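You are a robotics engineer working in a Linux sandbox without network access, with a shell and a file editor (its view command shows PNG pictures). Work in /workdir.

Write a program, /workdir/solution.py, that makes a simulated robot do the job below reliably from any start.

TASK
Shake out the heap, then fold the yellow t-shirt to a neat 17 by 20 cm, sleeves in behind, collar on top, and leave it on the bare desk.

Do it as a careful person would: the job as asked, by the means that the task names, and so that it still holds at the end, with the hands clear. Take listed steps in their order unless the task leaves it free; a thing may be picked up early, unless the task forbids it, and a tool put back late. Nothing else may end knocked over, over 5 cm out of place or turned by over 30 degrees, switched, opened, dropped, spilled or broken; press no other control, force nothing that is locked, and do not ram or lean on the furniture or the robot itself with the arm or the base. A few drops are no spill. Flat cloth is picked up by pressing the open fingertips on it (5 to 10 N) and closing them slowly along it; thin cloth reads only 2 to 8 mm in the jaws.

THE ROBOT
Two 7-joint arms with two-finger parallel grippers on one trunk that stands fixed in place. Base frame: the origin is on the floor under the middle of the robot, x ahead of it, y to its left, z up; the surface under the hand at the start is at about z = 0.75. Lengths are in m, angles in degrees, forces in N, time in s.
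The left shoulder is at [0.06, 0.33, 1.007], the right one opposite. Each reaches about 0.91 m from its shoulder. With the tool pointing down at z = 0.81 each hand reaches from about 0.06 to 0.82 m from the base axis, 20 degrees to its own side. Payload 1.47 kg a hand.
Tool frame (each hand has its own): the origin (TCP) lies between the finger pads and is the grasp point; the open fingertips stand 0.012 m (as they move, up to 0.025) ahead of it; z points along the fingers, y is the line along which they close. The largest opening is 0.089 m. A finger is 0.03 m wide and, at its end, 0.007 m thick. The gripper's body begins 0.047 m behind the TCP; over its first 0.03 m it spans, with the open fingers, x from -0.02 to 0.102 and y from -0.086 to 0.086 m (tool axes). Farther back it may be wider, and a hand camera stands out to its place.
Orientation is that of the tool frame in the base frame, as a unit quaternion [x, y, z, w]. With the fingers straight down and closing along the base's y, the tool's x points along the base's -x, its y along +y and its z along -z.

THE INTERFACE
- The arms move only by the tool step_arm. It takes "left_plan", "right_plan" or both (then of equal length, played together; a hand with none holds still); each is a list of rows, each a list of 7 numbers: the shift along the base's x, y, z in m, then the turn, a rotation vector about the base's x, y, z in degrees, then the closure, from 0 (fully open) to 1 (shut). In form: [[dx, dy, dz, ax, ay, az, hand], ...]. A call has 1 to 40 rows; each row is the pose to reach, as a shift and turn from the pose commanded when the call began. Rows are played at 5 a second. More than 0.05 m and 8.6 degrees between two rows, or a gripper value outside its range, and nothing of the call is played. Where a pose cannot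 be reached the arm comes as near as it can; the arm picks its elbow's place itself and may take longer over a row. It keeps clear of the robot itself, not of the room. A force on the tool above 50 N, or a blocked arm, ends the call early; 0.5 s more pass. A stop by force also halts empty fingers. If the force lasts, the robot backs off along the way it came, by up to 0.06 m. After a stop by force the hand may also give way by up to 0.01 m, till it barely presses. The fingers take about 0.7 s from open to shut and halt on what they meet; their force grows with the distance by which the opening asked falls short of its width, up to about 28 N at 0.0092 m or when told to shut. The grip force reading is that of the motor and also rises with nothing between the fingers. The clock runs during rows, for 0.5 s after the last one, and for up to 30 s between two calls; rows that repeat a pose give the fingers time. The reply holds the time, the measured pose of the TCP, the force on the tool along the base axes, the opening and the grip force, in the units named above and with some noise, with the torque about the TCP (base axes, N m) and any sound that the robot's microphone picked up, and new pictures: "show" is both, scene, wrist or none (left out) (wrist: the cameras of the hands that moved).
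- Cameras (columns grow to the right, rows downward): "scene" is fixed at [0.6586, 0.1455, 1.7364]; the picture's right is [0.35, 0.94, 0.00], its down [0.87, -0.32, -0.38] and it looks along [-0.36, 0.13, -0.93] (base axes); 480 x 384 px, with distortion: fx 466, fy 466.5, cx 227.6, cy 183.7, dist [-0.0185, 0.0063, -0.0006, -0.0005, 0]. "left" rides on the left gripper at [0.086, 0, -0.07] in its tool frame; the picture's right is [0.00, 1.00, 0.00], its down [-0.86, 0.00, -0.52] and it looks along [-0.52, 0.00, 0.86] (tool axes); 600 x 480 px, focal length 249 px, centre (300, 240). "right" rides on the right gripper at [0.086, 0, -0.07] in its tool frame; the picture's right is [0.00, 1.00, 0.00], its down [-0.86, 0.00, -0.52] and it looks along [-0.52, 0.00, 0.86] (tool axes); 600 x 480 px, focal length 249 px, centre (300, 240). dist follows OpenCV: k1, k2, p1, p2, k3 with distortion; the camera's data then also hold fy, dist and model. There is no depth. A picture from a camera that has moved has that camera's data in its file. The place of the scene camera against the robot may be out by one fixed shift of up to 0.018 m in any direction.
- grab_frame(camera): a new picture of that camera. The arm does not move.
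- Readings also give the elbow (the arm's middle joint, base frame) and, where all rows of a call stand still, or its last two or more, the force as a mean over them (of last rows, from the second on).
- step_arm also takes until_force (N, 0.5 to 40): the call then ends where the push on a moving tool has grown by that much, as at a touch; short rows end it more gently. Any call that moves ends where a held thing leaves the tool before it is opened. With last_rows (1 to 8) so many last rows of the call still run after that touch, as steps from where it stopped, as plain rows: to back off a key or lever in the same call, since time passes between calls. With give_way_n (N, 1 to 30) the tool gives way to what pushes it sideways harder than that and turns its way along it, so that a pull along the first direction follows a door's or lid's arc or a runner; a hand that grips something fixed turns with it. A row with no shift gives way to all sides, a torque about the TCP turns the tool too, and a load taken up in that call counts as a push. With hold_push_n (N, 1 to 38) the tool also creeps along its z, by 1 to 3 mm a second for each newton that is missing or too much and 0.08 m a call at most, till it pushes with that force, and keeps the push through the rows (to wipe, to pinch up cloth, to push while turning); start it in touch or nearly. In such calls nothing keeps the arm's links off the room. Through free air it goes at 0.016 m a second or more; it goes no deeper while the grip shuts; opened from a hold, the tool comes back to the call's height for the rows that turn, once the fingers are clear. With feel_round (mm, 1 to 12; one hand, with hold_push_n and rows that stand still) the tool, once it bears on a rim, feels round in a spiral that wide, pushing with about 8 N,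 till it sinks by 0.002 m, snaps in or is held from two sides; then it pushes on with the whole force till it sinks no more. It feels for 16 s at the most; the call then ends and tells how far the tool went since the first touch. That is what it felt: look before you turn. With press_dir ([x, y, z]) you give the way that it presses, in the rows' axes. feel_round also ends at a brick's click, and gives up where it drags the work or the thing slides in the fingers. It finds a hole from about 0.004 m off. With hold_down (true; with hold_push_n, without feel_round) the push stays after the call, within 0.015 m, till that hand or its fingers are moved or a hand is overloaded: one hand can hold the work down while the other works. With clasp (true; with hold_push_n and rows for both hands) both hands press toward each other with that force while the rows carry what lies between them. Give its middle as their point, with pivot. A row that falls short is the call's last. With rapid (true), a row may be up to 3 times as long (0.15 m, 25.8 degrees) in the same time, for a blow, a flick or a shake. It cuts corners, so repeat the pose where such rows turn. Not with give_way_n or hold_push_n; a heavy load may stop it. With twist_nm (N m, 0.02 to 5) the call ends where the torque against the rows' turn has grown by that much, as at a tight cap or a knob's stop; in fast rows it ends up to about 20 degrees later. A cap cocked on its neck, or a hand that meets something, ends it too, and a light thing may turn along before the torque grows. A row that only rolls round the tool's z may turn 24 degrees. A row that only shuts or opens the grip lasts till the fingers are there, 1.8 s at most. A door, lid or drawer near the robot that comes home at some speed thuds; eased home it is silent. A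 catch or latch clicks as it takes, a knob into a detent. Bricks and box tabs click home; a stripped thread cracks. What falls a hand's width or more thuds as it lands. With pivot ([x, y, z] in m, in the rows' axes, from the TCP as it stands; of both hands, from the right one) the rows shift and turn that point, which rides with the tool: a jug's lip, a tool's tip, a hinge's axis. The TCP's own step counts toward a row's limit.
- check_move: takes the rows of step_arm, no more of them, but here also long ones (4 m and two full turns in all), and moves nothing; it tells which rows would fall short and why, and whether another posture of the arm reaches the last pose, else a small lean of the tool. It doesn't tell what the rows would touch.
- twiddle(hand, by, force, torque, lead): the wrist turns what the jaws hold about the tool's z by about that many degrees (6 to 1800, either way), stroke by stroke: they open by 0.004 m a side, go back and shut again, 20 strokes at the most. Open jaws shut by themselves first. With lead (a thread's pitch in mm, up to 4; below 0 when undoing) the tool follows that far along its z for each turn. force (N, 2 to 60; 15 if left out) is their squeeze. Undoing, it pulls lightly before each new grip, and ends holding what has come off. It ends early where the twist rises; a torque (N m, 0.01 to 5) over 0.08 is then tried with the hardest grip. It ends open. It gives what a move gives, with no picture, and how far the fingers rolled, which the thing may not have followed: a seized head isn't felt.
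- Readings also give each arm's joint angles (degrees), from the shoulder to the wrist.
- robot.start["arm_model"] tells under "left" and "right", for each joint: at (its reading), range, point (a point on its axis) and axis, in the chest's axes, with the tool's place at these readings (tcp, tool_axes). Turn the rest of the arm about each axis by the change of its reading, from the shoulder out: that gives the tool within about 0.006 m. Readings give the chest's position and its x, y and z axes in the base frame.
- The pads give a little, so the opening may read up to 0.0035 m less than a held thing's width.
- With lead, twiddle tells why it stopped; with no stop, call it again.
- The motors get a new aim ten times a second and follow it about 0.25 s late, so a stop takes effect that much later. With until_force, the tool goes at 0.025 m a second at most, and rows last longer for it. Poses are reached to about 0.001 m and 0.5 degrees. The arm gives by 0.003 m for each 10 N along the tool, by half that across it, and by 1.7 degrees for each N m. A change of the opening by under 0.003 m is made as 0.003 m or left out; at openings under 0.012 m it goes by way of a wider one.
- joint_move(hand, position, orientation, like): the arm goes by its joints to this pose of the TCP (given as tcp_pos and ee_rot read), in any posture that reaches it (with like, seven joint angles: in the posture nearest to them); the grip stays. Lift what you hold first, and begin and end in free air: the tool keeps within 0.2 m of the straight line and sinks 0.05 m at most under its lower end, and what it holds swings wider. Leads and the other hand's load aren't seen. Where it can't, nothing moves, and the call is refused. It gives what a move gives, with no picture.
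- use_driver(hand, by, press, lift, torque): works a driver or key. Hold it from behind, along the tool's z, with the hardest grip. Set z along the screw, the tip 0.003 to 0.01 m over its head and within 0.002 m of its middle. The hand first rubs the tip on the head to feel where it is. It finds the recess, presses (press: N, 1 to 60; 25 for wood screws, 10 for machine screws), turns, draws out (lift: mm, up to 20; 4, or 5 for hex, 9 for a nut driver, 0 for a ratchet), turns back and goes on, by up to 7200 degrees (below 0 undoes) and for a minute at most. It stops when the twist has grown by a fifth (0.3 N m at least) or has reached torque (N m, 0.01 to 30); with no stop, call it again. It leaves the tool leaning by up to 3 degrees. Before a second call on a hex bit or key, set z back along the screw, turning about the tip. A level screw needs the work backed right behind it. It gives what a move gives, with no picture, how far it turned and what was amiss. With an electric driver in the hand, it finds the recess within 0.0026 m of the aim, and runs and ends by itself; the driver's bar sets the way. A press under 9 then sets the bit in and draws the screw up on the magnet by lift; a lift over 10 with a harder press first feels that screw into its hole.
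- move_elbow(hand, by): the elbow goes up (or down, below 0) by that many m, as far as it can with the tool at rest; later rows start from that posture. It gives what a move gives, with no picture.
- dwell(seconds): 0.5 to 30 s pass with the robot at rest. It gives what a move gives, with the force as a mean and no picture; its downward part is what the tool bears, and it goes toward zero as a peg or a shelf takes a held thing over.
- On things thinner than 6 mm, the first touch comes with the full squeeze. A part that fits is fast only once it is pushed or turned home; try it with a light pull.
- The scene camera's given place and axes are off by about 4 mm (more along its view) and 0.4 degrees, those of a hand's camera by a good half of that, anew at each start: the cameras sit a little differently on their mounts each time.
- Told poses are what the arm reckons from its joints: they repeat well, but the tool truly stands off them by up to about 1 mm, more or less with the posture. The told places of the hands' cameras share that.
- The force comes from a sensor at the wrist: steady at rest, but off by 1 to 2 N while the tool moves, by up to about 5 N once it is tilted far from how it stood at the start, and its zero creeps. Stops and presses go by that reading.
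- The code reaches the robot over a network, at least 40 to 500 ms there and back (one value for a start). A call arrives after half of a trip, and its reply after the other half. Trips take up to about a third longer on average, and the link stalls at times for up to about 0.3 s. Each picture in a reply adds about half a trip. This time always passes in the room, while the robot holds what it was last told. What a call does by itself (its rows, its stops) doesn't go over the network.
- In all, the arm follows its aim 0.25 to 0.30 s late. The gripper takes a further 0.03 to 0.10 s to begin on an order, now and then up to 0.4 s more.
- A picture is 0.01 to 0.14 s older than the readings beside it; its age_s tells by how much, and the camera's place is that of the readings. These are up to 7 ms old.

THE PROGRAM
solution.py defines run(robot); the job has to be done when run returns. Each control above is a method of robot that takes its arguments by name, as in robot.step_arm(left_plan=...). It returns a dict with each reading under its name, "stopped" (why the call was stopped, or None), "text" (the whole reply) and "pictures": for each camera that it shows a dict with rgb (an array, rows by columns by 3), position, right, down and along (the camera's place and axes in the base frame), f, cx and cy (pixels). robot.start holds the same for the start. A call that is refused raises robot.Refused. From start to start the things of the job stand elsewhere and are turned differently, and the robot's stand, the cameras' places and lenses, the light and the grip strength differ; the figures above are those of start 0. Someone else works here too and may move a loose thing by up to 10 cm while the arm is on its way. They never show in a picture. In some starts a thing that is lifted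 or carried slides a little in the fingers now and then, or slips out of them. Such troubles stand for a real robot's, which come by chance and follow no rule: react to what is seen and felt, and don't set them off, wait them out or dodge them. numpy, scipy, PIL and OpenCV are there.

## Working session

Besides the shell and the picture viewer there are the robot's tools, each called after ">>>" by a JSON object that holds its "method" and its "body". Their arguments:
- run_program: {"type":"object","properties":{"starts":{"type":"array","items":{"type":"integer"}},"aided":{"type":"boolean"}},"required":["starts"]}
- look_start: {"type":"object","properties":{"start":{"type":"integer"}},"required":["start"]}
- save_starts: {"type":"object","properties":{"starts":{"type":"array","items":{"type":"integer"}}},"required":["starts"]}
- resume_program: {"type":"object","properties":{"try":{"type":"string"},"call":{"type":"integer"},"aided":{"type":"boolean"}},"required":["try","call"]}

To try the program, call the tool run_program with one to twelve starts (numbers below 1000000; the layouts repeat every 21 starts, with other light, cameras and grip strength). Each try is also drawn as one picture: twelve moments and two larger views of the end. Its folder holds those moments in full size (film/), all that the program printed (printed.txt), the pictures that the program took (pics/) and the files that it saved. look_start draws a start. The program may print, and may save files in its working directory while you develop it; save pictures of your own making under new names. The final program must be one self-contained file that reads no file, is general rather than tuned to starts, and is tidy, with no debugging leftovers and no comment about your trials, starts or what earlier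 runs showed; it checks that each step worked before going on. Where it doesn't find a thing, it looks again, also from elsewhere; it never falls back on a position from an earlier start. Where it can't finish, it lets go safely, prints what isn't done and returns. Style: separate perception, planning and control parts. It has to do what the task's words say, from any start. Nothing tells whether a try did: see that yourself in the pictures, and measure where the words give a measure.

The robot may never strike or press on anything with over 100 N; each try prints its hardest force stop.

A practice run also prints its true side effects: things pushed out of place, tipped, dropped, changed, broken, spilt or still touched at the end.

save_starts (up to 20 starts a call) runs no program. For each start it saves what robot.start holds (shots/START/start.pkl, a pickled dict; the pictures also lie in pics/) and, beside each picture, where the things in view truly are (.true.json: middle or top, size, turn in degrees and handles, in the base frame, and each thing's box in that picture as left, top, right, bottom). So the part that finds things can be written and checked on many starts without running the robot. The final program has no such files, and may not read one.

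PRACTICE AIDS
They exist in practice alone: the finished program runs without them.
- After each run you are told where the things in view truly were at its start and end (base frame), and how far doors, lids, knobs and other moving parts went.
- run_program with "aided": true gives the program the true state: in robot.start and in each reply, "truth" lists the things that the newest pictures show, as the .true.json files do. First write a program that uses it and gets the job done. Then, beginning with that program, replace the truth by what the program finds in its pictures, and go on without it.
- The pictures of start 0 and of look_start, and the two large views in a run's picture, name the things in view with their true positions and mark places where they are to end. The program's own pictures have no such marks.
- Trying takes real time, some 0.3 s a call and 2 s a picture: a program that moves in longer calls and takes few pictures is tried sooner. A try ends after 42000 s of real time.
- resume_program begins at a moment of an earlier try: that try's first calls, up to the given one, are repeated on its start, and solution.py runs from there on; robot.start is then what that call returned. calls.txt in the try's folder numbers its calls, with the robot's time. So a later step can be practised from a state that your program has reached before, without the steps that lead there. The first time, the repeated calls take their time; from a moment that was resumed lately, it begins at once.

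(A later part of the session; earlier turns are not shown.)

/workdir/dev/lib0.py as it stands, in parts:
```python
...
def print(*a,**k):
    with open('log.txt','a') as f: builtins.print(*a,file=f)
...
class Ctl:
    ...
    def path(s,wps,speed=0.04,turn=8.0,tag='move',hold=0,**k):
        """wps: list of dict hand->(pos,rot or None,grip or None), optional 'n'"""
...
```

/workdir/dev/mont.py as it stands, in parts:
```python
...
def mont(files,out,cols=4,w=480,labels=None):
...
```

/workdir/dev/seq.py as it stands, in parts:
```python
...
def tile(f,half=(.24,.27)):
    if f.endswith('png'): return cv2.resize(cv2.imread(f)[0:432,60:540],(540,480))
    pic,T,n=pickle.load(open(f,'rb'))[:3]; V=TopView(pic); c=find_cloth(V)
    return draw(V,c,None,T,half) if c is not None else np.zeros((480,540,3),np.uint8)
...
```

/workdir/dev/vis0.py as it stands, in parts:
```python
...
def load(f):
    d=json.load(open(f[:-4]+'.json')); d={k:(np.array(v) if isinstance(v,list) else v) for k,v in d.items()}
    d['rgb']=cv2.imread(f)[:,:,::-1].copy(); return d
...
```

```bash
cd /workdir; cat dev/exp15.py; echo ------; cat dev/exp16.py; echo -----; cat dev/fake.py dev/t_fake.py dev/seq.py dev/t_elbow.py
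```

```text
import sys; sys.path.insert(0,'/workdir/dev')
from devhook import *
def nearest_inside(cloth,xy,depth=0.018):
    d=DistanceField(cloth.mask,GRID_CORNER)(cloth.points); ring=cloth.points[np.abs(d+depth)<0.002]
    return ring[np.argmin(np.linalg.norm(ring-xy,axis=1))]
class Job:
    def __init__(self, robot):
        self.robot=robot; self.hands=Hands(robot); self.desk=None; self.k=0
    def travel(self,goals,grip=None):
        H=self.hands; ways=[]
        here={h:H.pose(h) for h in goals}
        far=max(np.linalg.norm((here[h].tip-goals[h].tip)[:2]) for h in goals)
        if far>0.03:
            for P in (here,goals):
                w={h:reaching(h,above(p.tip,0.12),p.yaw,p.tilt) for h,p in P.items() if p.tip[2]<DESK_Z+0.11}
                if w: ways.append(w if P is here else {**goals,**w})
        H.move(*ways,goals,grip=grip,stride=0.048)
    def look(self,xy,hand='left',park=True,height=0.33,tag=''):
        H=self.hands; goals={hand:look_pose(self.desk,hand,xy,height)}
        if park: goals[other(hand)]=park_pose(self.desk,other(hand))
        self.travel(goals,grip=OPEN)
        for h in goals:
            off=np.abs(H.models[h].posture(goals[h])-H.reading[h+'_joint angles'])
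            if off.max()>45: log('POSTURE',h,off.round()); H.straighten(h,goals[h])
        pic=H.picture(hand); view=TopView(pic); self.k+=1
        pickle.dump((pic,self.robot.shirt,self.robot.n),open(f'look{self.k:02d}_{tag}.pkl','wb'))
        cloth=find_cloth(view,self.desk.surround)
        if cloth is None: raise Setback('no shirt')
        return cloth
    def pinch(self,poses,opening=0.03,drift=(0,0)):
        H=self.hands; g=1-opening/FULL_OPENING; nar=1-0.013/FULL_OPENING; d=np.array(drift)*(opening-0.013)/2
        self.travel({h:p.shifted(0.02*UP) for h,p in poses.items()},grip=g)
        for h,p in poses.items():
            if not H.move({h:p.shifted(-0.008*UP)},until_force=3,stride=0.014): log('NOTOUCH')
        H.step({h:[[*(d*k).tolist(),0,0,0,0,g+(nar-g)*k] for k in (0.5,1)] for h in poses},hold_push_n=7)
        H.step({h:[[0,0,z,0,0,0,1.0] for z in (0.004,0.005)] for h in poses})
        if not all(H.holds(h) for h in poses): raise Setback('missed')
    def let_go(self,hands,opening=0.03,sweep=(0,0)):
        H=self.hands
        H.move({h:H.pose(h) for h in hands},grip=1-opening/FULL_OPENING)
        H.move(*[{h:reaching(h,H.pose(h).tip+(*sweep,z),H.pose(h).yaw,H.pose(h).tilt) for h in hands} for z in (0.005,0.07)],stride=0.03)
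    def shake(self,hands,way=0):
        H=self.hands
        H.step({h:[[x*way,0,z,0,0,0,1.0] for x,z in ((0.04,-0.10),(0,0),(0.04,-0.10),(0,0),(0,0),(0,0),(0,0))] for h in hands},rapid=True)
        if not all(H.holds(h) for h in hands): raise Setback('lost in shake')
    def stretch(self,middle,height,span,limit):
        H=self.hands
        P=pair_poses(middle,height,span+0.04)
        at=lambda s:{h:P[h]._replace(tip=t) for h,t in pair_tips(middle,height,s).items()}
        H.move(at(span),at(span),at(span))
        pull=lambda:(H.force('right')-H.force('left'))[1]/2
        zero=pull(); T=[]
        while span<limit:
            span+=0.012; H.move(at(span),at(span)); T.append(round(pull()-zero,2))
            if pull()-zero>0.9: break
        log('STRETCH',round(span,3),T)
        if not all(H.holds(h) for h in HANDS): raise Setback('lost in stretch')
        return span
    def contact(self,hand,xy,yaw=None,tilt=0):
        p=reaching(hand,above(xy,0.002),yaw,tilt); k=np.clip(p.tilt/15,-1,1)*0.013
        return p.shifted(np.r_[k*np.cos(np.radians(p.tilt))*direction(p.yaw),abs(k*np.sin(np.radians(p.tilt)))])
    def turn_over(self,poses,way,lengths,opening=0.03,land=0.018,sweep=0.015,snap=False):
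        H=self.hands
        self.pinch(poses,opening); log('HOLD',[(H.width(h),p.tilt) for h,p in poses.items()])
        track=[{h:p._replace(tip=above(p.tip[:2]+way*lengths[h]*(1-np.cos(np.pi*s))/2,p.tip[2]-DESK_Z+0.006+0.45*lengths[h]*np.sin(np.pi*s)+(land-0.008)*s)) for h,p in poses.items()} for s in np.linspace(0,1,9)[1:]]
        if len(poses)==1: track=[{h:reaching(h,p.tip,p.yaw,p.tilt) for h,p in w.items()} for w in track]
        if snap:
            H.move(*track[:5],stride=0.03); self.snap('mid',snap); H.move(*track[5:],stride=0.03); self.snap('end',snap)
        else: H.move(*track,stride=0.03)
        H.move({h:H.pose(h) for h in poses},grip=0.75)
        H.move(*[{h:H.pose(h).shifted((*(way*sweep),z)) for h in poses} for z in (0.005,0.07)],stride=0.03)
    def snap(self,tag,cam='right'):
        self.k+=1; cv2.imwrite(f'snap{self.k:02d}_{tag}.png',self.hands.picture(cam)['rgb'][:,:,::-1])
    def slide(self,hand,xy,yaw,to,turn):
        H=self.hands; p=reaching(hand,above(xy,-0.010),yaw)
        self.travel({hand:p.shifted(0.03*UP)},grip=0.1)
        H.move({hand:p.shifted(-0.008*UP)},until_force=1.5,stride=0.014)
        p=H.pose(hand); q=p._replace(tip=np.r_[to,p.tip[2]],yaw=p.yaw+turn)
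        H.move({hand:q},stride=0.015,hold_push_n=3,press_dir=[0,0,-1])
        H.move({hand:H.pose(hand).shifted(0.08*UP)})
def package(c,along):
    (x,y),(a,b),ang=cv2.minAreaRect(c.outline.astype(np.float32)); d=direction(ang if a>b else ang+90); d=d*np.sign(d@along)
    lie=Lie([x,y,np.radians(heading(d))])
    for _ in range(2):
        own=lie.own(c.points); A=np.arange(own[:,0].min()+0.03,own[:,0].max()-0.05,0.02)
        M=np.array([(s.min(),s.max()) for a in A for s in [own[np.abs(own[:,0]-a)<0.005,1]]]); k,m=np.polyfit(A,M.mean(1),1)
        low=np.percentile(own[np.abs(own[:,1]-m)<0.06,0],0.5)
        lie=Lie([*lie.spread((low+0.19,m+k*(low+0.19))),lie.numbers[2]+np.arctan(k)])
    log('WIDTHS',(np.diff(M,axis=1).ravel()*1000).round()); return lie
def job(robot):
    J=Job(robot); H=J.hands; D=J.desk=known_desk(globals())
    xy=np.array([D.near+0.2,D.left-0.45]); c=J.look(xy,tag='state')
    for lift in (0.25,0.31):
        lie=fit_hem(c); own=lie.own(c.outline); L=own[np.abs(own[:,1])<0.1,0].max(); log('HEM',lie.numbers,lie.error,L,c.area)
        if lie.error>0.005: return
        if c.area>0.102: break
        pts=sorted([lie.spread((0.012,s*0.125)) for s in (1,-1)],key=lambda p:-p[1])
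        P={h:J.contact(h,p) for h,p in zip(HANDS,pts)}; J.pinch(P)
        y=max(lie.middle[1],D.left-0.64+0.17); span=0.255; x0=(pts[0][0]+pts[1][0])/2; xc=x0-L+0.01; xe=D.near+0.385
        at=lambda x,h,y=y:pair_poses(np.array([x,y]),h,span)
        H.move({h:reaching(h,p.tip+(-0.02,0,0.08)) for h,p in P.items()},at(xc+0.14,0.21),at(xc,0.26),at(xc-0.09,lift-0.015),at(xc-0.09,lift-0.015),at(xc-0.09,lift-0.015),at(xc,lift+0.015))
        H.move(at(xe-0.18,0.19),at(xe-0.06,0.05),at(xe,0.012))
        J.let_go(HANDS); c=J.look(np.array([D.near+0.22,y]),tag='state')
    lie=fit_hem(c); log('HEM',lie.numbers,lie.error,c.area); xy=c.centre
    if lie.error>0.005 or c.area<0.1: return
    W=0.087
    watch={'right':Pose(np.array([D.near+0.13,xy[1]-0.38,DESK_Z+0.22]),70,60)}
    def look():
        J.travel({**watch,'left':look_pose(D,'left',xy,0.33)},grip=OPEN); return J.look(xy,park=False,tag='fold')
    J.travel(watch)
    V=runno()%2
    for a0,a1 in ((0.012,0.022),(0.235,0.255)):
        for side in (-1,1):
            out=side*lie.across
            own=lie.own(c.outline)*(1,side); band=own[(own[:,0]>a0)&(own[:,0]<a1)]; a,b=band[band[:,1].argmax()]; log('FOLD',side,a,b)
            end=0.018 if a0<0.1 else 2*0.091-b+0.016
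            try: J.turn_over({'left':J.contact('left',lie.spread((a,side*(b-0.008))),heading(-lie.along))},-out,{'left':b-0.008-end})
            except Setback as e: log('SETBACK',e); J.let_go(['left'])
        c=look()
    lie=package(c,lie.along); yaw=heading(-lie.along); xy=np.array([D.near+0.15,0.1])
    try: J.slide('left',lie.spread((0.19,0)),yaw-45,xy,90-yaw)
    except (Setback,robot.Refused) as e: log('SETBACK',e); H.raise_straight(0.1)
    c=look(); lie=package(c,(0,-1)); own=lie.own(c.outline); yaw=heading(lie.across)
    top=lambda b:own[np.abs(own[:,1]-b)<0.01,0].max()
    if V:
        t=top(0); log('TOP',t)
        J.travel({'right':Pose(np.array([D.near+0.13,xy[1]-0.42,DESK_Z+0.2]),70,60)})
        J.turn_over({'left':J.contact('left',lie.spread((t-0.01,0)),yaw)},-lie.along,{'left':t-0.01-(2*0.198-t+0.016)},0.035,0.03,0.025,'right')
    else:
        goals={}; lengths={}
        for h,b,tilt in (('left',0.066,0),('right',-0.07,42)):
            t=top(b); log('TOP',t); goals[h]=J.contact(h,lie.spread((t-0.012,b)),yaw,tilt); lengths[h]=t-0.012-(2*0.198-t+0.018)
        J.travel({'left':goals['left'].shifted((0.02,0,0.12)),'right':goals['right'].shifted((0,-0.15,0.1))})
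        J.turn_over(goals,-lie.along,lengths,0.04,0.03,0.025,'scene')
        J.travel({'right':H.pose('right').shifted((0,-0.2,0.05))})
    xy=lie.spread((0.1,0))
    c=look(); log('RECT',cv2.minAreaRect(c.outline.astype(np.float32)),c.area); J.snap('final')
def run(robot): guard(job,robot)
------


import sys; sys.path.insert(0,'/workdir/dev')
from devhook import *
def nearest_inside(cloth,xy,depth=0.018):
    d=DistanceField(cloth.mask,GRID_CORNER)(cloth.points); ring=cloth.points[np.abs(d+depth)<0.002]
    return ring[np.argmin(np.linalg.norm(ring-xy,axis=1))]
class Job:
    def __init__(self, robot):
        self.robot=robot; self.hands=Hands(robot); self.desk=None; self.k=0
    def travel(self,goals,grip=None):
        H=self.hands; ways=[]
        here={h:H.pose(h) for h in goals}
        far=max(np.linalg.norm((here[h].tip-goals[h].tip)[:2]) for h in goals)
        if far>0.03:
            for P in (here,goals):
                w={h:reaching(h,above(p.tip,0.12),p.yaw,p.tilt) for h,p in P.items() if p.tip[2]<DESK_Z+0.11}
                if w: ways.append(w if P is here else {**goals,**w})
        H.move(*ways,goals,grip=grip,stride=0.048)
    def look(self,xy,hand='left',park=True,height=0.33,tag=''):
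        H=self.hands; goals={hand:look_pose(self.desk,hand,xy,height)}
        if park: goals[other(hand)]=park_pose(self.desk,other(hand))
        self.travel(goals,grip=OPEN)
        for h in goals:
            off=np.abs(H.models[h].posture(goals[h])-H.reading[h+'_joint angles'])
            if off.max()>45: log('POSTURE',h,off.round()); H.straighten(h,goals[h])
        pic=H.picture(hand); view=TopView(pic); self.k+=1
        pickle.dump((pic,self.robot.shirt,self.robot.n),open(f'look{self.k:02d}_{tag}.pkl','wb'))
        cloth=find_cloth(view,self.desk.surround)
        if cloth is None: raise Setback('no shirt')
        return cloth
    def pinch(self,poses,opening=0.03,drift=(0,0)):
        H=self.hands; g=1-opening/FULL_OPENING; nar=1-0.013/FULL_OPENING; d=np.array(drift)*(opening-0.013)/2
        self.travel({h:p.shifted(0.02*UP) for h,p in poses.items()},grip=g)
        for h,p in poses.items():
            if not H.move({h:p.shifted(-0.008*UP)},until_force=3,stride=0.014): log('NOTOUCH')
        H.step({h:[[*(d*k).tolist(),0,0,0,0,g+(nar-g)*k] for k in (0.5,1)] for h in poses},hold_push_n=7)
        H.step({h:[[0,0,z,0,0,0,1.0] for z in (0.004,0.005)] for h in poses})
        if not all(H.holds(h) for h in poses): raise Setback('missed')
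    def let_go(self,hands,opening=0.03,sweep=(0,0)):
        H=self.hands
        H.move({h:H.pose(h) for h in hands},grip=1-opening/FULL_OPENING)
        H.move(*[{h:reaching(h,H.pose(h).tip+(*sweep,z),H.pose(h).yaw,H.pose(h).tilt) for h in hands} for z in (0.005,0.07)],stride=0.03)
    def shake(self,hands,way=0):
        H=self.hands
        H.step({h:[[x*way,0,z,0,0,0,1.0] for x,z in ((0.04,-0.10),(0,0),(0.04,-0.10),(0,0),(0,0),(0,0),(0,0))] for h in hands},rapid=True)
        if not all(H.holds(h) for h in hands): raise Setback('lost in shake')
    def stretch(self,middle,height,span,limit):
        H=self.hands
        P=pair_poses(middle,height,span+0.04)
        at=lambda s:{h:P[h]._replace(tip=t) for h,t in pair_tips(middle,height,s).items()}
        H.move(at(span),at(span),at(span))
        pull=lambda:(H.force('right')-H.force('left'))[1]/2
        zero=pull(); T=[]
        while span<limit:
            span+=0.012; H.move(at(span),at(span)); T.append(round(pull()-zero,2))
            if pull()-zero>0.9: break
        log('STRETCH',round(span,3),T)
        if not all(H.holds(h) for h in HANDS): raise Setback('lost in stretch')
        return span
    def contact(self,hand,xy,yaw=None,tilt=0):
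        p=reaching(hand,above(xy,0.002),yaw,tilt); k=np.clip(p.tilt/15,-1,1)*0.013
        return p.shifted(np.r_[k*np.cos(np.radians(p.tilt))*direction(p.yaw),abs(k*np.sin(np.radians(p.tilt)))])
    def turn_over(self,poses,way,lengths,opening=0.03,land=0.018,sweep=0.015,snap=False,roll=0,apex=0.45):
        H=self.hands
        self.pinch(poses,opening); log('HOLD',[(H.width(h),p.tilt) for h,p in poses.items()])
        track=[{h:p._replace(roll=-roll*s*np.sign(left_of(direction(p.yaw))@way),tip=above(p.tip[:2]+way*lengths[h]*(1-np.cos(np.pi*s))/2,p.tip[2]-DESK_Z+0.006+apex*lengths[h]*np.sin(np.pi*s)+(land-0.008)*s)) for h,p in poses.items()} for s in np.linspace(0,1,9)[1:]]
        if snap:
            H.move(*track[:5],stride=0.03); self.snap('mid',snap); H.move(*track[5:],stride=0.03); self.snap('end',snap)
        else: H.move(*track,stride=0.03)
        H.move({h:H.pose(h) for h in poses},grip=0.75)
        H.move(*[{h:H.pose(h).shifted((*(way*sweep),z)) for h in poses} for z in (0.005,0.07)],stride=0.03)
    def snap(self,tag,cam='right'):
        self.k+=1; cv2.imwrite(f'snap{self.k:02d}_{tag}.png',self.hands.picture(cam)['rgb'][:,:,::-1])
    def slide(self,hand,xy,yaw,to,turn):
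        H=self.hands; p=reaching(hand,above(xy,-0.010),yaw)
        self.travel({hand:p.shifted(0.03*UP)},grip=0.1)
        H.move({hand:p.shifted(-0.008*UP)},until_force=1.5,stride=0.014)
        p=H.pose(hand); q=p._replace(tip=np.r_[to,p.tip[2]],yaw=p.yaw+turn)
        H.move({hand:q},stride=0.015,hold_push_n=3,press_dir=[0,0,-1])
        H.move({hand:H.pose(hand).shifted(0.08*UP)})
def package(c,along):
    (x,y),(a,b),ang=cv2.minAreaRect(c.outline.astype(np.float32)); d=direction(ang if a>b else ang+90); d=d*np.sign(d@along)
    lie=Lie([x,y,np.radians(heading(d))])
    for _ in range(2):
        own=lie.own(c.points); A=np.arange(own[:,0].min()+0.03,own[:,0].max()-0.05,0.02)
        M=np.array([(s.min(),s.max()) for a in A for s in [own[np.abs(own[:,0]-a)<0.005,1]]]); k,m=np.polyfit(A,M.mean(1),1)
        low=np.percentile(own[np.abs(own[:,1]-m)<0.06,0],0.5)
        lie=Lie([*lie.spread((low+0.19,m+k*(low+0.19))),lie.numbers[2]+np.arctan(k)])
    log('WIDTHS',(np.diff(M,axis=1).ravel()*1000).round()); return lie
def job(robot):
    J=Job(robot); H=J.hands; D=J.desk=known_desk(globals()); V=runno()%2
    xy=np.array([0.56,0.09]); watch={'right':Pose(np.array([0.58,-0.22,DESK_Z+0.2]),80,55)}
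    def look():
        J.travel({**watch,'left':look_pose(D,'left',xy,0.3)},grip=OPEN); return J.look(xy,park=False,height=0.3,tag='fold')
    c=look(); lie=package(c,(-1,0)); own=lie.own(c.outline); yaw=heading(-lie.along)
    top=lambda b:own[np.abs(own[:,1]-b)<0.01,0].max()
    if V==0:
        t=top(0); log('TOP',t)
        J.turn_over({'left':J.contact('left',lie.spread((t-0.01,0)),yaw-90)},-lie.along,{'left':t-0.01-(2*0.198-t+0.016)},0.035,0.03,0.025,'right')
    else:
        goals={}; lengths={}
        for h in HANDS:
            b=-SIDE[h]*0.07; t=top(b); log('TOP',t); goals[h]=J.contact(h,lie.spread((t-0.012,b)),yaw-90*SIDE[h],35); lengths[h]=t-0.012-(2*0.198-t+0.018)
        J.travel({h:p.shifted((0,SIDE[h]*0.04,0.12)) for h,p in goals.items()})
        J.turn_over(goals,-lie.along,lengths,0.04,0.03,0.025,'scene')
        J.travel({h:H.pose(h).shifted((0,SIDE[h]*0.06,0.1)) for h in HANDS})
    xy=lie.spread((0.1,0))
    c=look(); log('RECT',cv2.minAreaRect(c.outline.astype(np.float32)),c.area); J.snap('final')
def run(robot): guard(job,robot)
-----
"""kinematic stand-in for the robot with a painted desk, to catch slips of the pen and reach faults"""
import pickle,numpy as np,cv2,sys,os
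from scipy.spatial.transform import Rotation as Rot
sys.path.insert(0,'/workdir'); sys.path.insert(0,'/workdir/dev')
import solution as S
CEN={0:(.515,.094),1:(.515,-.106),3:(.665,-.156),5:(.465,.244),7:(.615,.094),8:(.415,.194),10:(.715,-.106),11:(.515,.294),13:(.565,.144),14:(.515,-.006),15:(.565,-.056),17:(.665,-.056),18:(.565,-.106)}
class Fake:
    class Refused(Exception): pass
    def __init__(s,n):
        s.start=pickle.load(open(f'/workdir/shots/{n}/start.pkl','rb')); s.r=dict(s.start); s.c=np.array(CEN[n]); s.M={h:S.ArmModel(s.start,h) for h in S.HANDS}
        s.poly=s.c+(-.06,.46)+.08*np.array([S.direction(a)*(1+.3*(i%2)) for i,a in enumerate(range(0,360,36))]); s.faults=[]; s.neck=[0,0,0]; s.ink=None
    def _set(s,h,p,R,g=None):
        s.r[h+'_tcp_pos']=list(p); s.r[h+'_ee_rot']=list(R.as_quat())
        if g is not None: s.r[h+'_gripper_width']=max(.003,.089*(1-g))
    def _out(s,stop=None):
        s.r=dict(s.r,stopped=stop,text='',truth=[dict(name='yellow t-shirt',neck=s.neck,own_corners=[[0,0,0]]*4)]); return dict(s.r)
    def _q(s,h):
        class P: tcp=np.array(s.r[h+'_tcp_pos']); rotation=Rot.from_quat(s.r[h+'_ee_rot'])
        q=s.M[h].posture(P); t=s.M[h].forward(np.radians(q))[0]; s.r[h+'_joint angles']=list(q); return np.linalg.norm(t-P.tcp)
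    def joint_move(s,hand,position,orientation,like): s._set(hand,position,Rot.from_quat(orientation)); s._q(hand); s.r['time_s']+=4.3; return s._out()
    def check_move(s,**k): return dict(text='')
    def dwell(s,seconds): s.r['time_s']+=seconds; return s._out()
    def step_arm(s,rapid=False,**k):
        for h in S.HANDS:
            rows=k.get(h+'_plan')
            if not rows: continue
            assert 1<=len(rows)<=40; n=len(rows); R=np.array(rows); m=3 if rapid else 1
            a=np.vstack([np.zeros(3),R[:,:3]]); Q=Rot.from_rotvec(np.vstack([np.zeros(3),R[:,3:6]]),degrees=True)
            assert np.linalg.norm(np.diff(a,axis=0),axis=1).max()<=.05*m+1e-9,('step',np.linalg.norm(np.diff(a,axis=0),axis=1).max())
            assert np.degrees((Q[1:]*Q[:-1].inv()).magnitude()).max()<=8.6*m,'turn'
            p0,R0=np.array(s.r[h+'_tcp_pos']),Rot.from_quat(s.r[h+'_ee_rot'])
            for i in sorted({*range(1,n,4),n}):
                s._set(h,p0+a[i],Q[i]*R0,R[i-1,6]); e=s._q(h)
                if e>.004 and abs(Rot.from_quat(s.r[h+'_ee_rot']).apply([1,0,0])[0]+1)>.01: s.faults.append((h,(p0+a[i]).round(2),round(e,3)))
        s.r['time_s']+=.2*n+.8
        return s._out('touch' if 'until_force' in k else None)
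    def grab_frame(s,camera):
        if camera=='scene': return dict(s._out(),pictures={camera:dict(rgb=np.zeros((9,9,3),np.uint8))})
        R=Rot.from_quat(s.r[camera+'_ee_rot']); p=dict(position=s.r[camera+'_tcp_pos']+R.apply([.086,0,-.07]),right=R.apply([0,1,0]),down=R.apply([-.857,0,-.515]),along=R.apply([-.515,0,.857]),f=249.,cx=300.,cy=240.)
        im=np.full((480,600,3),(120,110,100),np.uint8)
        def poly(P,c):
            u,v=S.pixel_of(p,np.c_[P,np.full(len(P),.752)]); cv2.fillPoly(im,[np.clip(np.c_[u,v],-2e4,2e4).astype(np.int32)],c)
        def rect(a,b,c,d,col): poly(s.c+np.array([(a,c),(b,c),(b,d),(a,d)]),col)
        rect(-.223,.223,-.63,.64,(170,140,85)); rect(.077,.31,-.4,-.087,(200,200,200)); rect(-.2,0,-.6,-.41,(80,110,160)); poly(s.poly,(180,140,55))
        if s.ink is not None: poly(s.ink,(60,120,170))
        p['rgb']=im; return dict(s._out(),pictures={camera:p})
import sys,os,time; sys.path.insert(0,'/workdir/dev')
from fake import *
for V in (0,1):
    os.makedirs(f'/tmp/f/00{V}_start18',exist_ok=True); os.chdir(f'/tmp/f/00{V}_start18'); open('log.txt','w')
    F=Fake(18); N=np.clip(S.OUTLINE,(-1,-.088),(1,.088)); F.poly=S.Lie([0.555,0.085,3.2]).place(N)
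    F.joint_move('left',[.4,.2,1.1],[1,0,0,0],0);F.joint_move('right',[.4,-.3,1.1],[1,0,0,0],0); F.start=F.r
    S.run(F); print(F.r['time_s'],F.faults[:8]); os.system('grep -v "^#" log.txt | tail -8; grep turn_over/move log.txt | cut -c1-300')
import sys,glob,pickle; sys.path.insert(0,'dev')
from t_fit import *
def tile(f,half=(.24,.27)):
    if f.endswith('png'): return cv2.resize(cv2.imread(f)[0:432,60:540],(540,480))
    pic,T,n=pickle.load(open(f,'rb'))[:3]; V=TopView(pic); c=find_cloth(V)
    return draw(V,c,None,T,half) if c is not None else np.zeros((480,540,3),np.uint8)
if __name__=='__main__':
    cols,w=int(sys.argv[1]),int(sys.argv[2]); fs=[]
    for pat in sys.argv[3:]: fs+=sorted(glob.glob('runs/'+pat))
    mont([tile(f) for f in fs],'dev/m1.png',cols,w,[f[5:8]+f.split('start')[1][:-4] for f in fs])
import sys,re,glob,pickle; sys.path.insert(0,'dev')
from fake import *
from devhook import CEN as C2
st=pickle.load(open('shots/0/start.pkl','rb')); M=S.ArmModel(st,'left')
print(np.round(M.forward(np.zeros(7))[2],3)); print(np.round(np.degrees(M.limits)).T)
R=[]
for d in sorted(glob.glob('runs/0[01]*')):
    n=int(d.split('start')[1])%21; wall=C2.get(n,(0,-.156))[1]+.64
    try: L=open(d+'/log.txt').read().split('\n')
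    except: continue
    for i,l in enumerate(L):
        m=re.search(r' l:(\[.*?\]).*?q(\[.*?\])',l)
        if not m: continue
        q=eval(m[2]); P=M.forward(np.radians(q))[2]; hit=i+1<len(L) and 'forearm' in L[i+1]
        R.append((round(wall-P[3][1],3),hit,d[5:],P[3].round(2).tolist(),q))
R.sort()
for r in R[:14]: print(r)
print([r for r in R[14:] if r[1]])
```

```bash
cd /workdir; python3 - <<'E'
import pickle,glob
for f in sorted(glob.glob('runs/016*/look*'))+sorted(glob.glob('runs/014*/look*')):
    pic,T,n=pickle.load(open(f,'rb'))[:3]; print(f,n,T)
E
cat dev/t_fit.py dev/mont.py; python3 dev/seq.py 4 400 '016_*/look*' '016_*/snap*' '014_*/look*'
```

```text
runs/016_start480/look01_fold.pkl 3 {'name': 'yellow t-shirt', 'centre': [0.558, 0.081, 0.758], 'corners': [[0.752, 0.01, 0.758], [0.742, 0.211, 0.757], [0.381, 0.134, 0.753], [0.393, -0.006, 0.759]], 'top_z': 0.783, 'own_corners': [[0.748, 0.202, 0.773], [0.732, 0.07, 0.767], [0.486, 0.111, 0.776], [0.484, 0.027, 0.769]], 'lies_open': 0.55, 'neck': [0.385, 0.067, 0.752]}
runs/016_start480/look04_fold.pkl 16 {'name': 'yellow t-shirt', 'centre': [0.63, 0.086, 0.764], 'corners': [[0.744, 0.009, 0.757], [0.732, 0.209, 0.761], [0.547, 0.167, 0.763], [0.562, -0.013, 0.76]], 'top_z': 0.802, 'own_corners': [[0.74, 0.194, 0.768], [0.724, 0.068, 0.767], [0.619, 0.115, 0.755], [0.627, 0.049, 0.762]], 'lies_open': 0.32, 'neck': [0.694, 0.096, 0.761]}
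runs/014_start480/look01_state.pkl 2 {'name': 'yellow t-shirt', 'centre': [0.536, 0.069, 0.756], 'corners': [[0.714, 0.207, 0.752], [0.476, 0.271, 0.755], [0.443, -0.118, 0.752], [0.694, -0.079, 0.752]], 'top_z': 0.784, 'own_corners': [[0.714, 0.207, 0.752], [0.694, -0.079, 0.752], [0.465, -0.116, 0.751], [0.498, 0.245, 0.769]], 'lies_open': 0.68, 'neck': [0.547, 0.077, 0.766]}
runs/014_start480/look02_state.pkl 13 {'name': 'yellow t-shirt', 'centre': [0.546, 0.076, 0.755], 'corners': [[0.736, 0.221, 0.752], [0.446, 0.291, 0.758], [0.441, -0.134, 0.757], [0.744, -0.046, 0.762]], 'top_z': 0.775, 'own_corners': [[0.736, 0.221, 0.752], [0.744, -0.046, 0.762], [0.45, -0.143, 0.758], [0.438, 0.283, 0.756]], 'lies_open': 0.91, 'neck': [0.406, 0.076, 0.753]}
runs/014_start480/look04_fold.pkl 26 {'name': 'yellow t-shirt', 'centre': [0.551, 0.076, 0.755], 'corners': [[0.746, -0.041, 0.763], [0.473, 0.297, 0.758], [0.414, 0.204, 0.757], [0.463, -0.15, 0.758]], 'top_z': 0.779, 'own_corners': [[0.738, 0.131, 0.763], [0.746, -0.041, 0.763], [0.455, -0.142, 0.759], [0.465, 0.29, 0.756]], 'lies_open': 0.85, 'neck': [0.396, 0.081, 0.755]}
runs/014_start480/look06_fold.pkl 38 {'name': 'yellow t-shirt', 'centre': [0.556, 0.079, 0.756], 'corners': [[0.745, 0.165, 0.752], [0.473, 0.297, 0.758], [0.373, 0.024, 0.753], [0.502, -0.144, 0.758]], 'top_z': 0.783, 'own_corners': [[0.74, 0.133, 0.762], [0.736, 0.067, 0.773], [0.492, -0.138, 0.758], [0.465, 0.29, 0.756]], 'lies_open': 0.78, 'neck': [0.391, 0.073, 0.758]}
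runs/014_start480/look08_fold.pkl 50 {'name': 'yellow t-shirt', 'centre': [0.558, 0.062, 0.756], 'corners': [[0.752, 0.011, 0.759], [0.742, 0.211, 0.756], [0.384, 0.138, 0.753], [0.481, -0.132, 0.757]], 'top_z': 0.778, 'own_corners': [[0.748, 0.203, 0.773], [0.736, 0.067, 0.773], [0.492, -0.138, 0.758], [0.483, 0.031, 0.773]], 'lies_open': 0.68, 'neck': [0.386, 0.072, 0.752]}
runs/014_start480/look10_fold.pkl 62 {'name': 'yellow t-shirt', 'centre': [0.558, 0.081, 0.758], 'corners': [[0.752, 0.01, 0.758], [0.742, 0.211, 0.757], [0.381, 0.134, 0.753], [0.393, -0.006, 0.759]], 'top_z': 0.783, 'own_corners': [[0.748, 0.202, 0.773], [0.732, 0.07, 0.767], [0.486, 0.111, 0.776], [0.484, 0.027, 0.769]], 'lies_open': 0.55, 'neck': [0.385, 0.067, 0.752]}
runs/014_start480/look11_fold.pkl 69 {'name': 'yellow t-shirt', 'centre': [0.568, 0.113, 0.757], 'corners': [[0.769, 0.067, 0.757], [0.733, 0.267, 0.756], [0.374, 0.12, 0.752], [0.415, 0.006, 0.759]], 'top_z': 0.776, 'own_corners': [[0.742, 0.257, 0.771], [0.742, 0.125, 0.767], [0.493, 0.134, 0.776], [0.504, 0.048, 0.763]], 'lies_open': 0.56, 'neck': [0.396, 0.076, 0.752]}
runs/014_start480/look12_fold.pkl 84 {'name': 'yellow t-shirt', 'centre': [0.697, 0.146, 0.765], 'corners': [[0.767, 0.067, 0.754], [0.726, 0.289, 0.753], [0.6, 0.221, 0.765], [0.632, 0.032, 0.757]], 'top_z': 0.807, 'own_corners': [[0.726, 0.289, 0.753], [0.743, 0.124, 0.763], [0.754, 0.167, 0.755], [0.734, 0.115, 0.769]], 'lies_open': 0.29, 'neck': [0.719, 0.156, 0.784]}
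import sys,glob,time; sys.path.insert(0,'dev')
from t_see import *
exec(open('src/b_fit.py').read())
def draw(V,c,lie,truth=None,half=(.27,.3)):
    im=V.rgb[:,:,::-1].astype(np.float32); im=np.clip(im*235/np.percentile(im,99.7),0,255).astype(np.uint8).copy()
    im=cv2.resize(im,None,fx=2,fy=2,interpolation=cv2.INTER_CUBIC)
    px=lambda p: np.round(to_cell(p)[...,::-1]*2+.5).astype(np.int32)
    cv2.polylines(im,[px(c.outline)],True,(255,0,255),1)
    if lie is not None:
        R=resample(OUTLINE,400)
        for p,b in zip(px(lie.place(R)),lie.beyond(lie.spread(R))>0): cv2.circle(im,tuple(p),1,(255,255,0) if b else (0,255,0),-1)
    if truth:
        for p,k in zip(truth['own_corners']+[truth['neck']],'ABCDN'):
            cv2.circle(im,tuple(px(np.array(p))),4,(0,0,255) if k in 'AB' else (255,0,0) if k in 'CD' else (255,255,255),-1)
    a,b=(2*to_cell(c.centre-half)).astype(int),(2*to_cell(c.centre+half)).astype(int)
    im=cv2.copyMakeBorder(im,300,300,300,300,cv2.BORDER_CONSTANT)[a[0]+300:b[0]+300,a[1]+300:b[1]+300]
    return im[::-1,::-1].copy()
if __name__=='__main__':
    ims=[];L=[]
    for f in ['runs/006_start22/pics/029_left.png','runs/006_start22/pics/029_right.png',sorted(glob.glob('runs/007_start22/pics/*left.png'))[-1]]:
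        V=TopView(load(f)); c=find_cloth(V)
        for cr in (False,True):
            t=time.time(); lie=fit_lie(c,cr); ims.append(draw(V,c,lie)); L.append(f'{lie.error:.4f} {lie.worst:.3f} {time.time()-t:.1f}s')
    mont(ims,'dev/m1.png',3,560,L)
import sys,cv2,numpy as np
def mont(files,out,cols=4,w=480,labels=None):
    ims=[]
    for i,f in enumerate(files):
        im=cv2.imread(f) if isinstance(f,str) else f
        im=cv2.resize(im,(w,int(im.shape[0]*w/im.shape[1])),interpolation=cv2.INTER_AREA if w<im.shape[1] else cv2.INTER_CUBIC)
        t=labels[i] if labels else (f[-28:] if isinstance(f,str) else str(i))
        cv2.putText(im,t,(4,14),0,0.45,(0,0,0),3);cv2.putText(im,t,(4,14),0,0.45,(0,255,0),1)
        ims.append(im)
    h=max(i.shape[0] for i in ims)
    ims=[cv2.copyMakeBorder(i,0,h-i.shape[0],0,0,cv2.BORDER_CONSTANT) for i in ims]
    while len(ims)%cols: ims.append(np.zeros_like(ims[0]))
    cv2.imwrite(out,np.vstack([np.hstack(ims[i:i+cols]) for i in range(0,len(ims),cols)]))
if __name__=='__main__':
    mont(sys.argv[4:],sys.argv[1],int(sys.argv[2]),int(sys.argv[3]))
```

View /workdir/dev/m1.png

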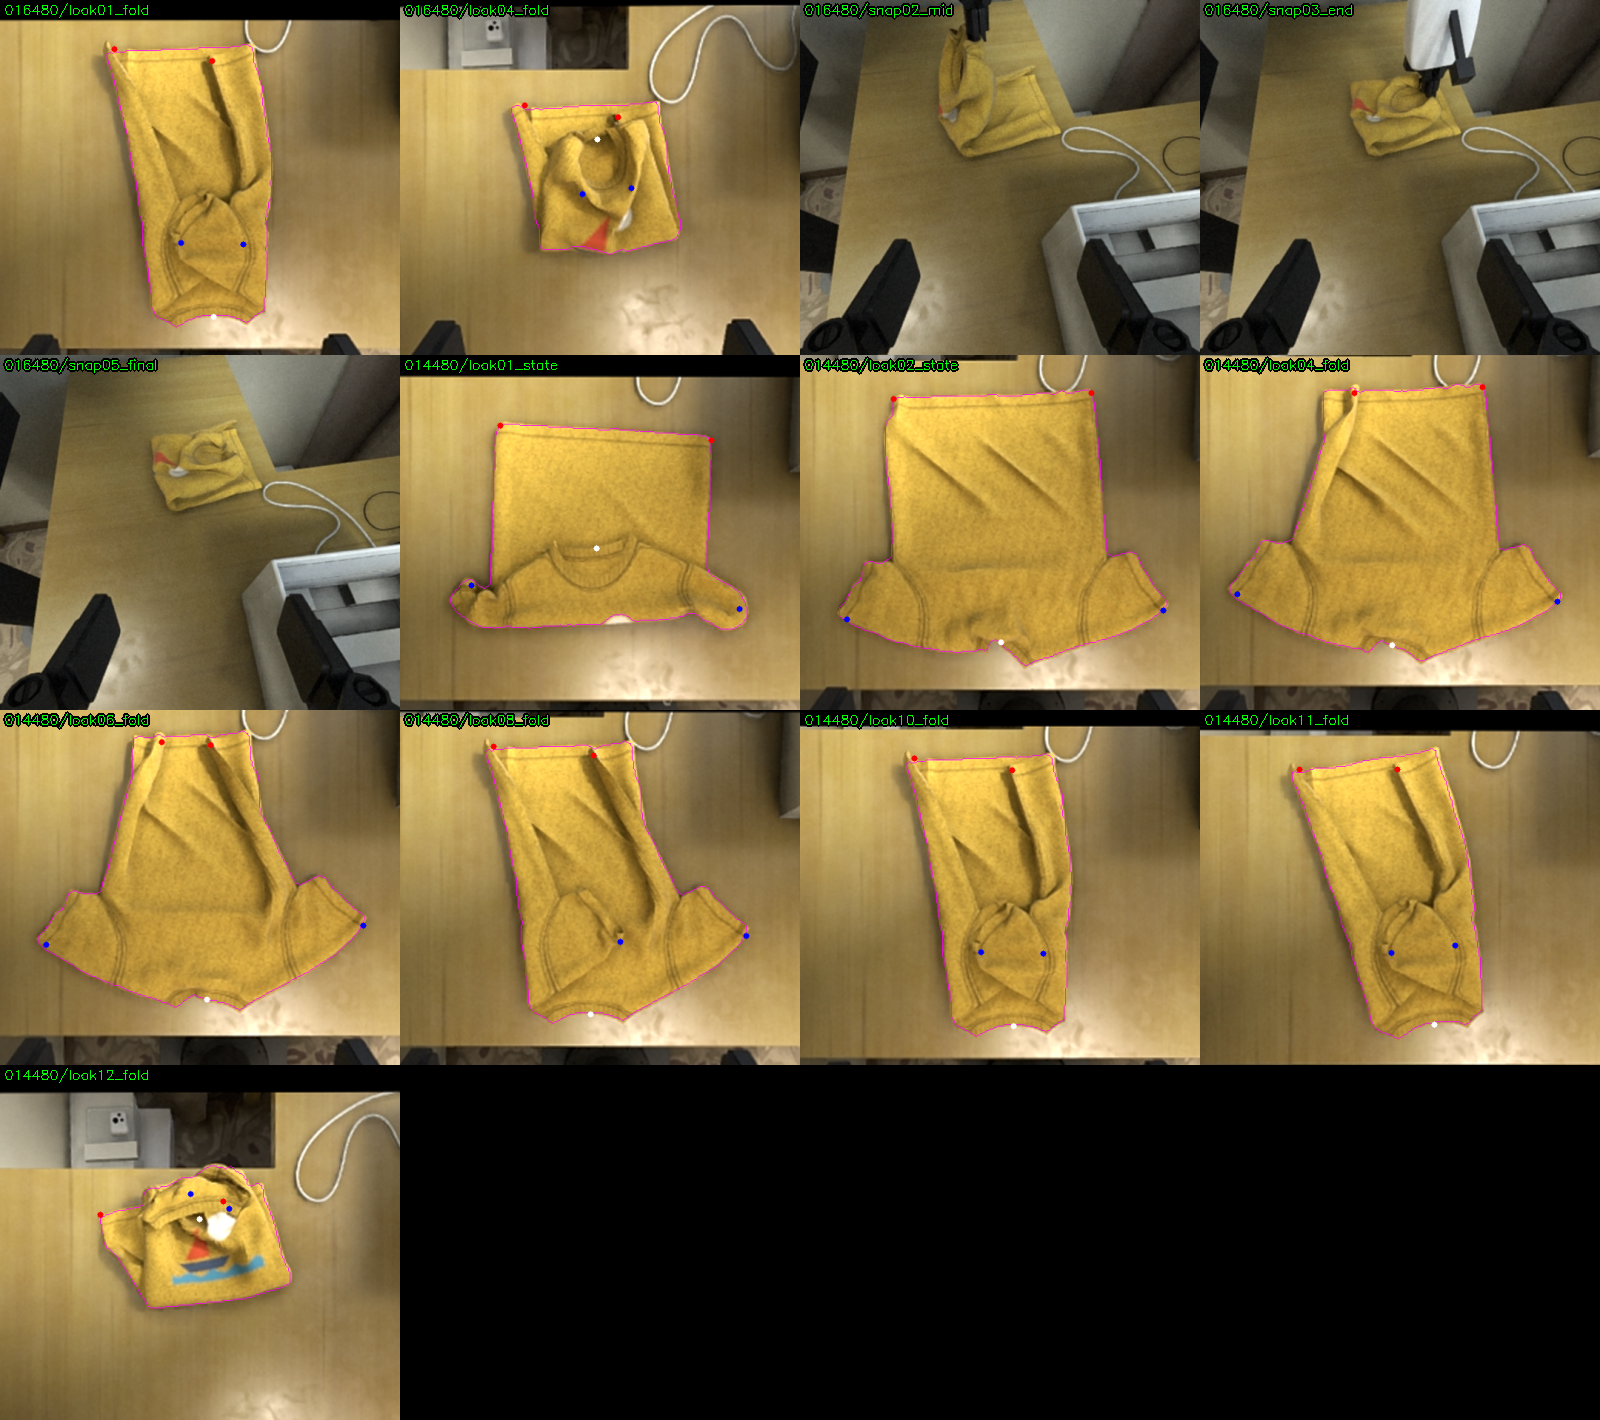

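```bash
cd /workdir; python3 dev/seq.py 5 320 '015_*/look*'; cp dev/m1.png dev/m2.png; python3 - <<'E'
import sys,glob,pickle; sys.path.insert(0,'dev')
from seq import *
fs=[f for f in sorted(glob.glob('runs/010*/look*state*')) if not f.split('/')[-1].startswith('look01')]
print(len(fs))
mont([tile(f,(.25,.3)) for f in fs],'dev/m1.png',8,240,[f.split('start')[1][:-10] for f in fs])
st=pickle.load(open('shots/0/start.pkl','rb')); print(st['arm_model']['left']['range'],st['arm_model']['right']['range'])
E
```

```text
55
[[-175.0, 175.0], [-116.0, 118.0], [-175.0, 175.0], [-3.0, 181.0], [-175.0, 175.0], [-95.0, 178.0], [-175.0, 175.0]] [[-175.0, 175.0], [-116.0, 118.0], [-175.0, 175.0], [-3.0, 181.0], [-175.0, 175.0], [-95.0, 178.0], [-175.0, 175.0]]
```

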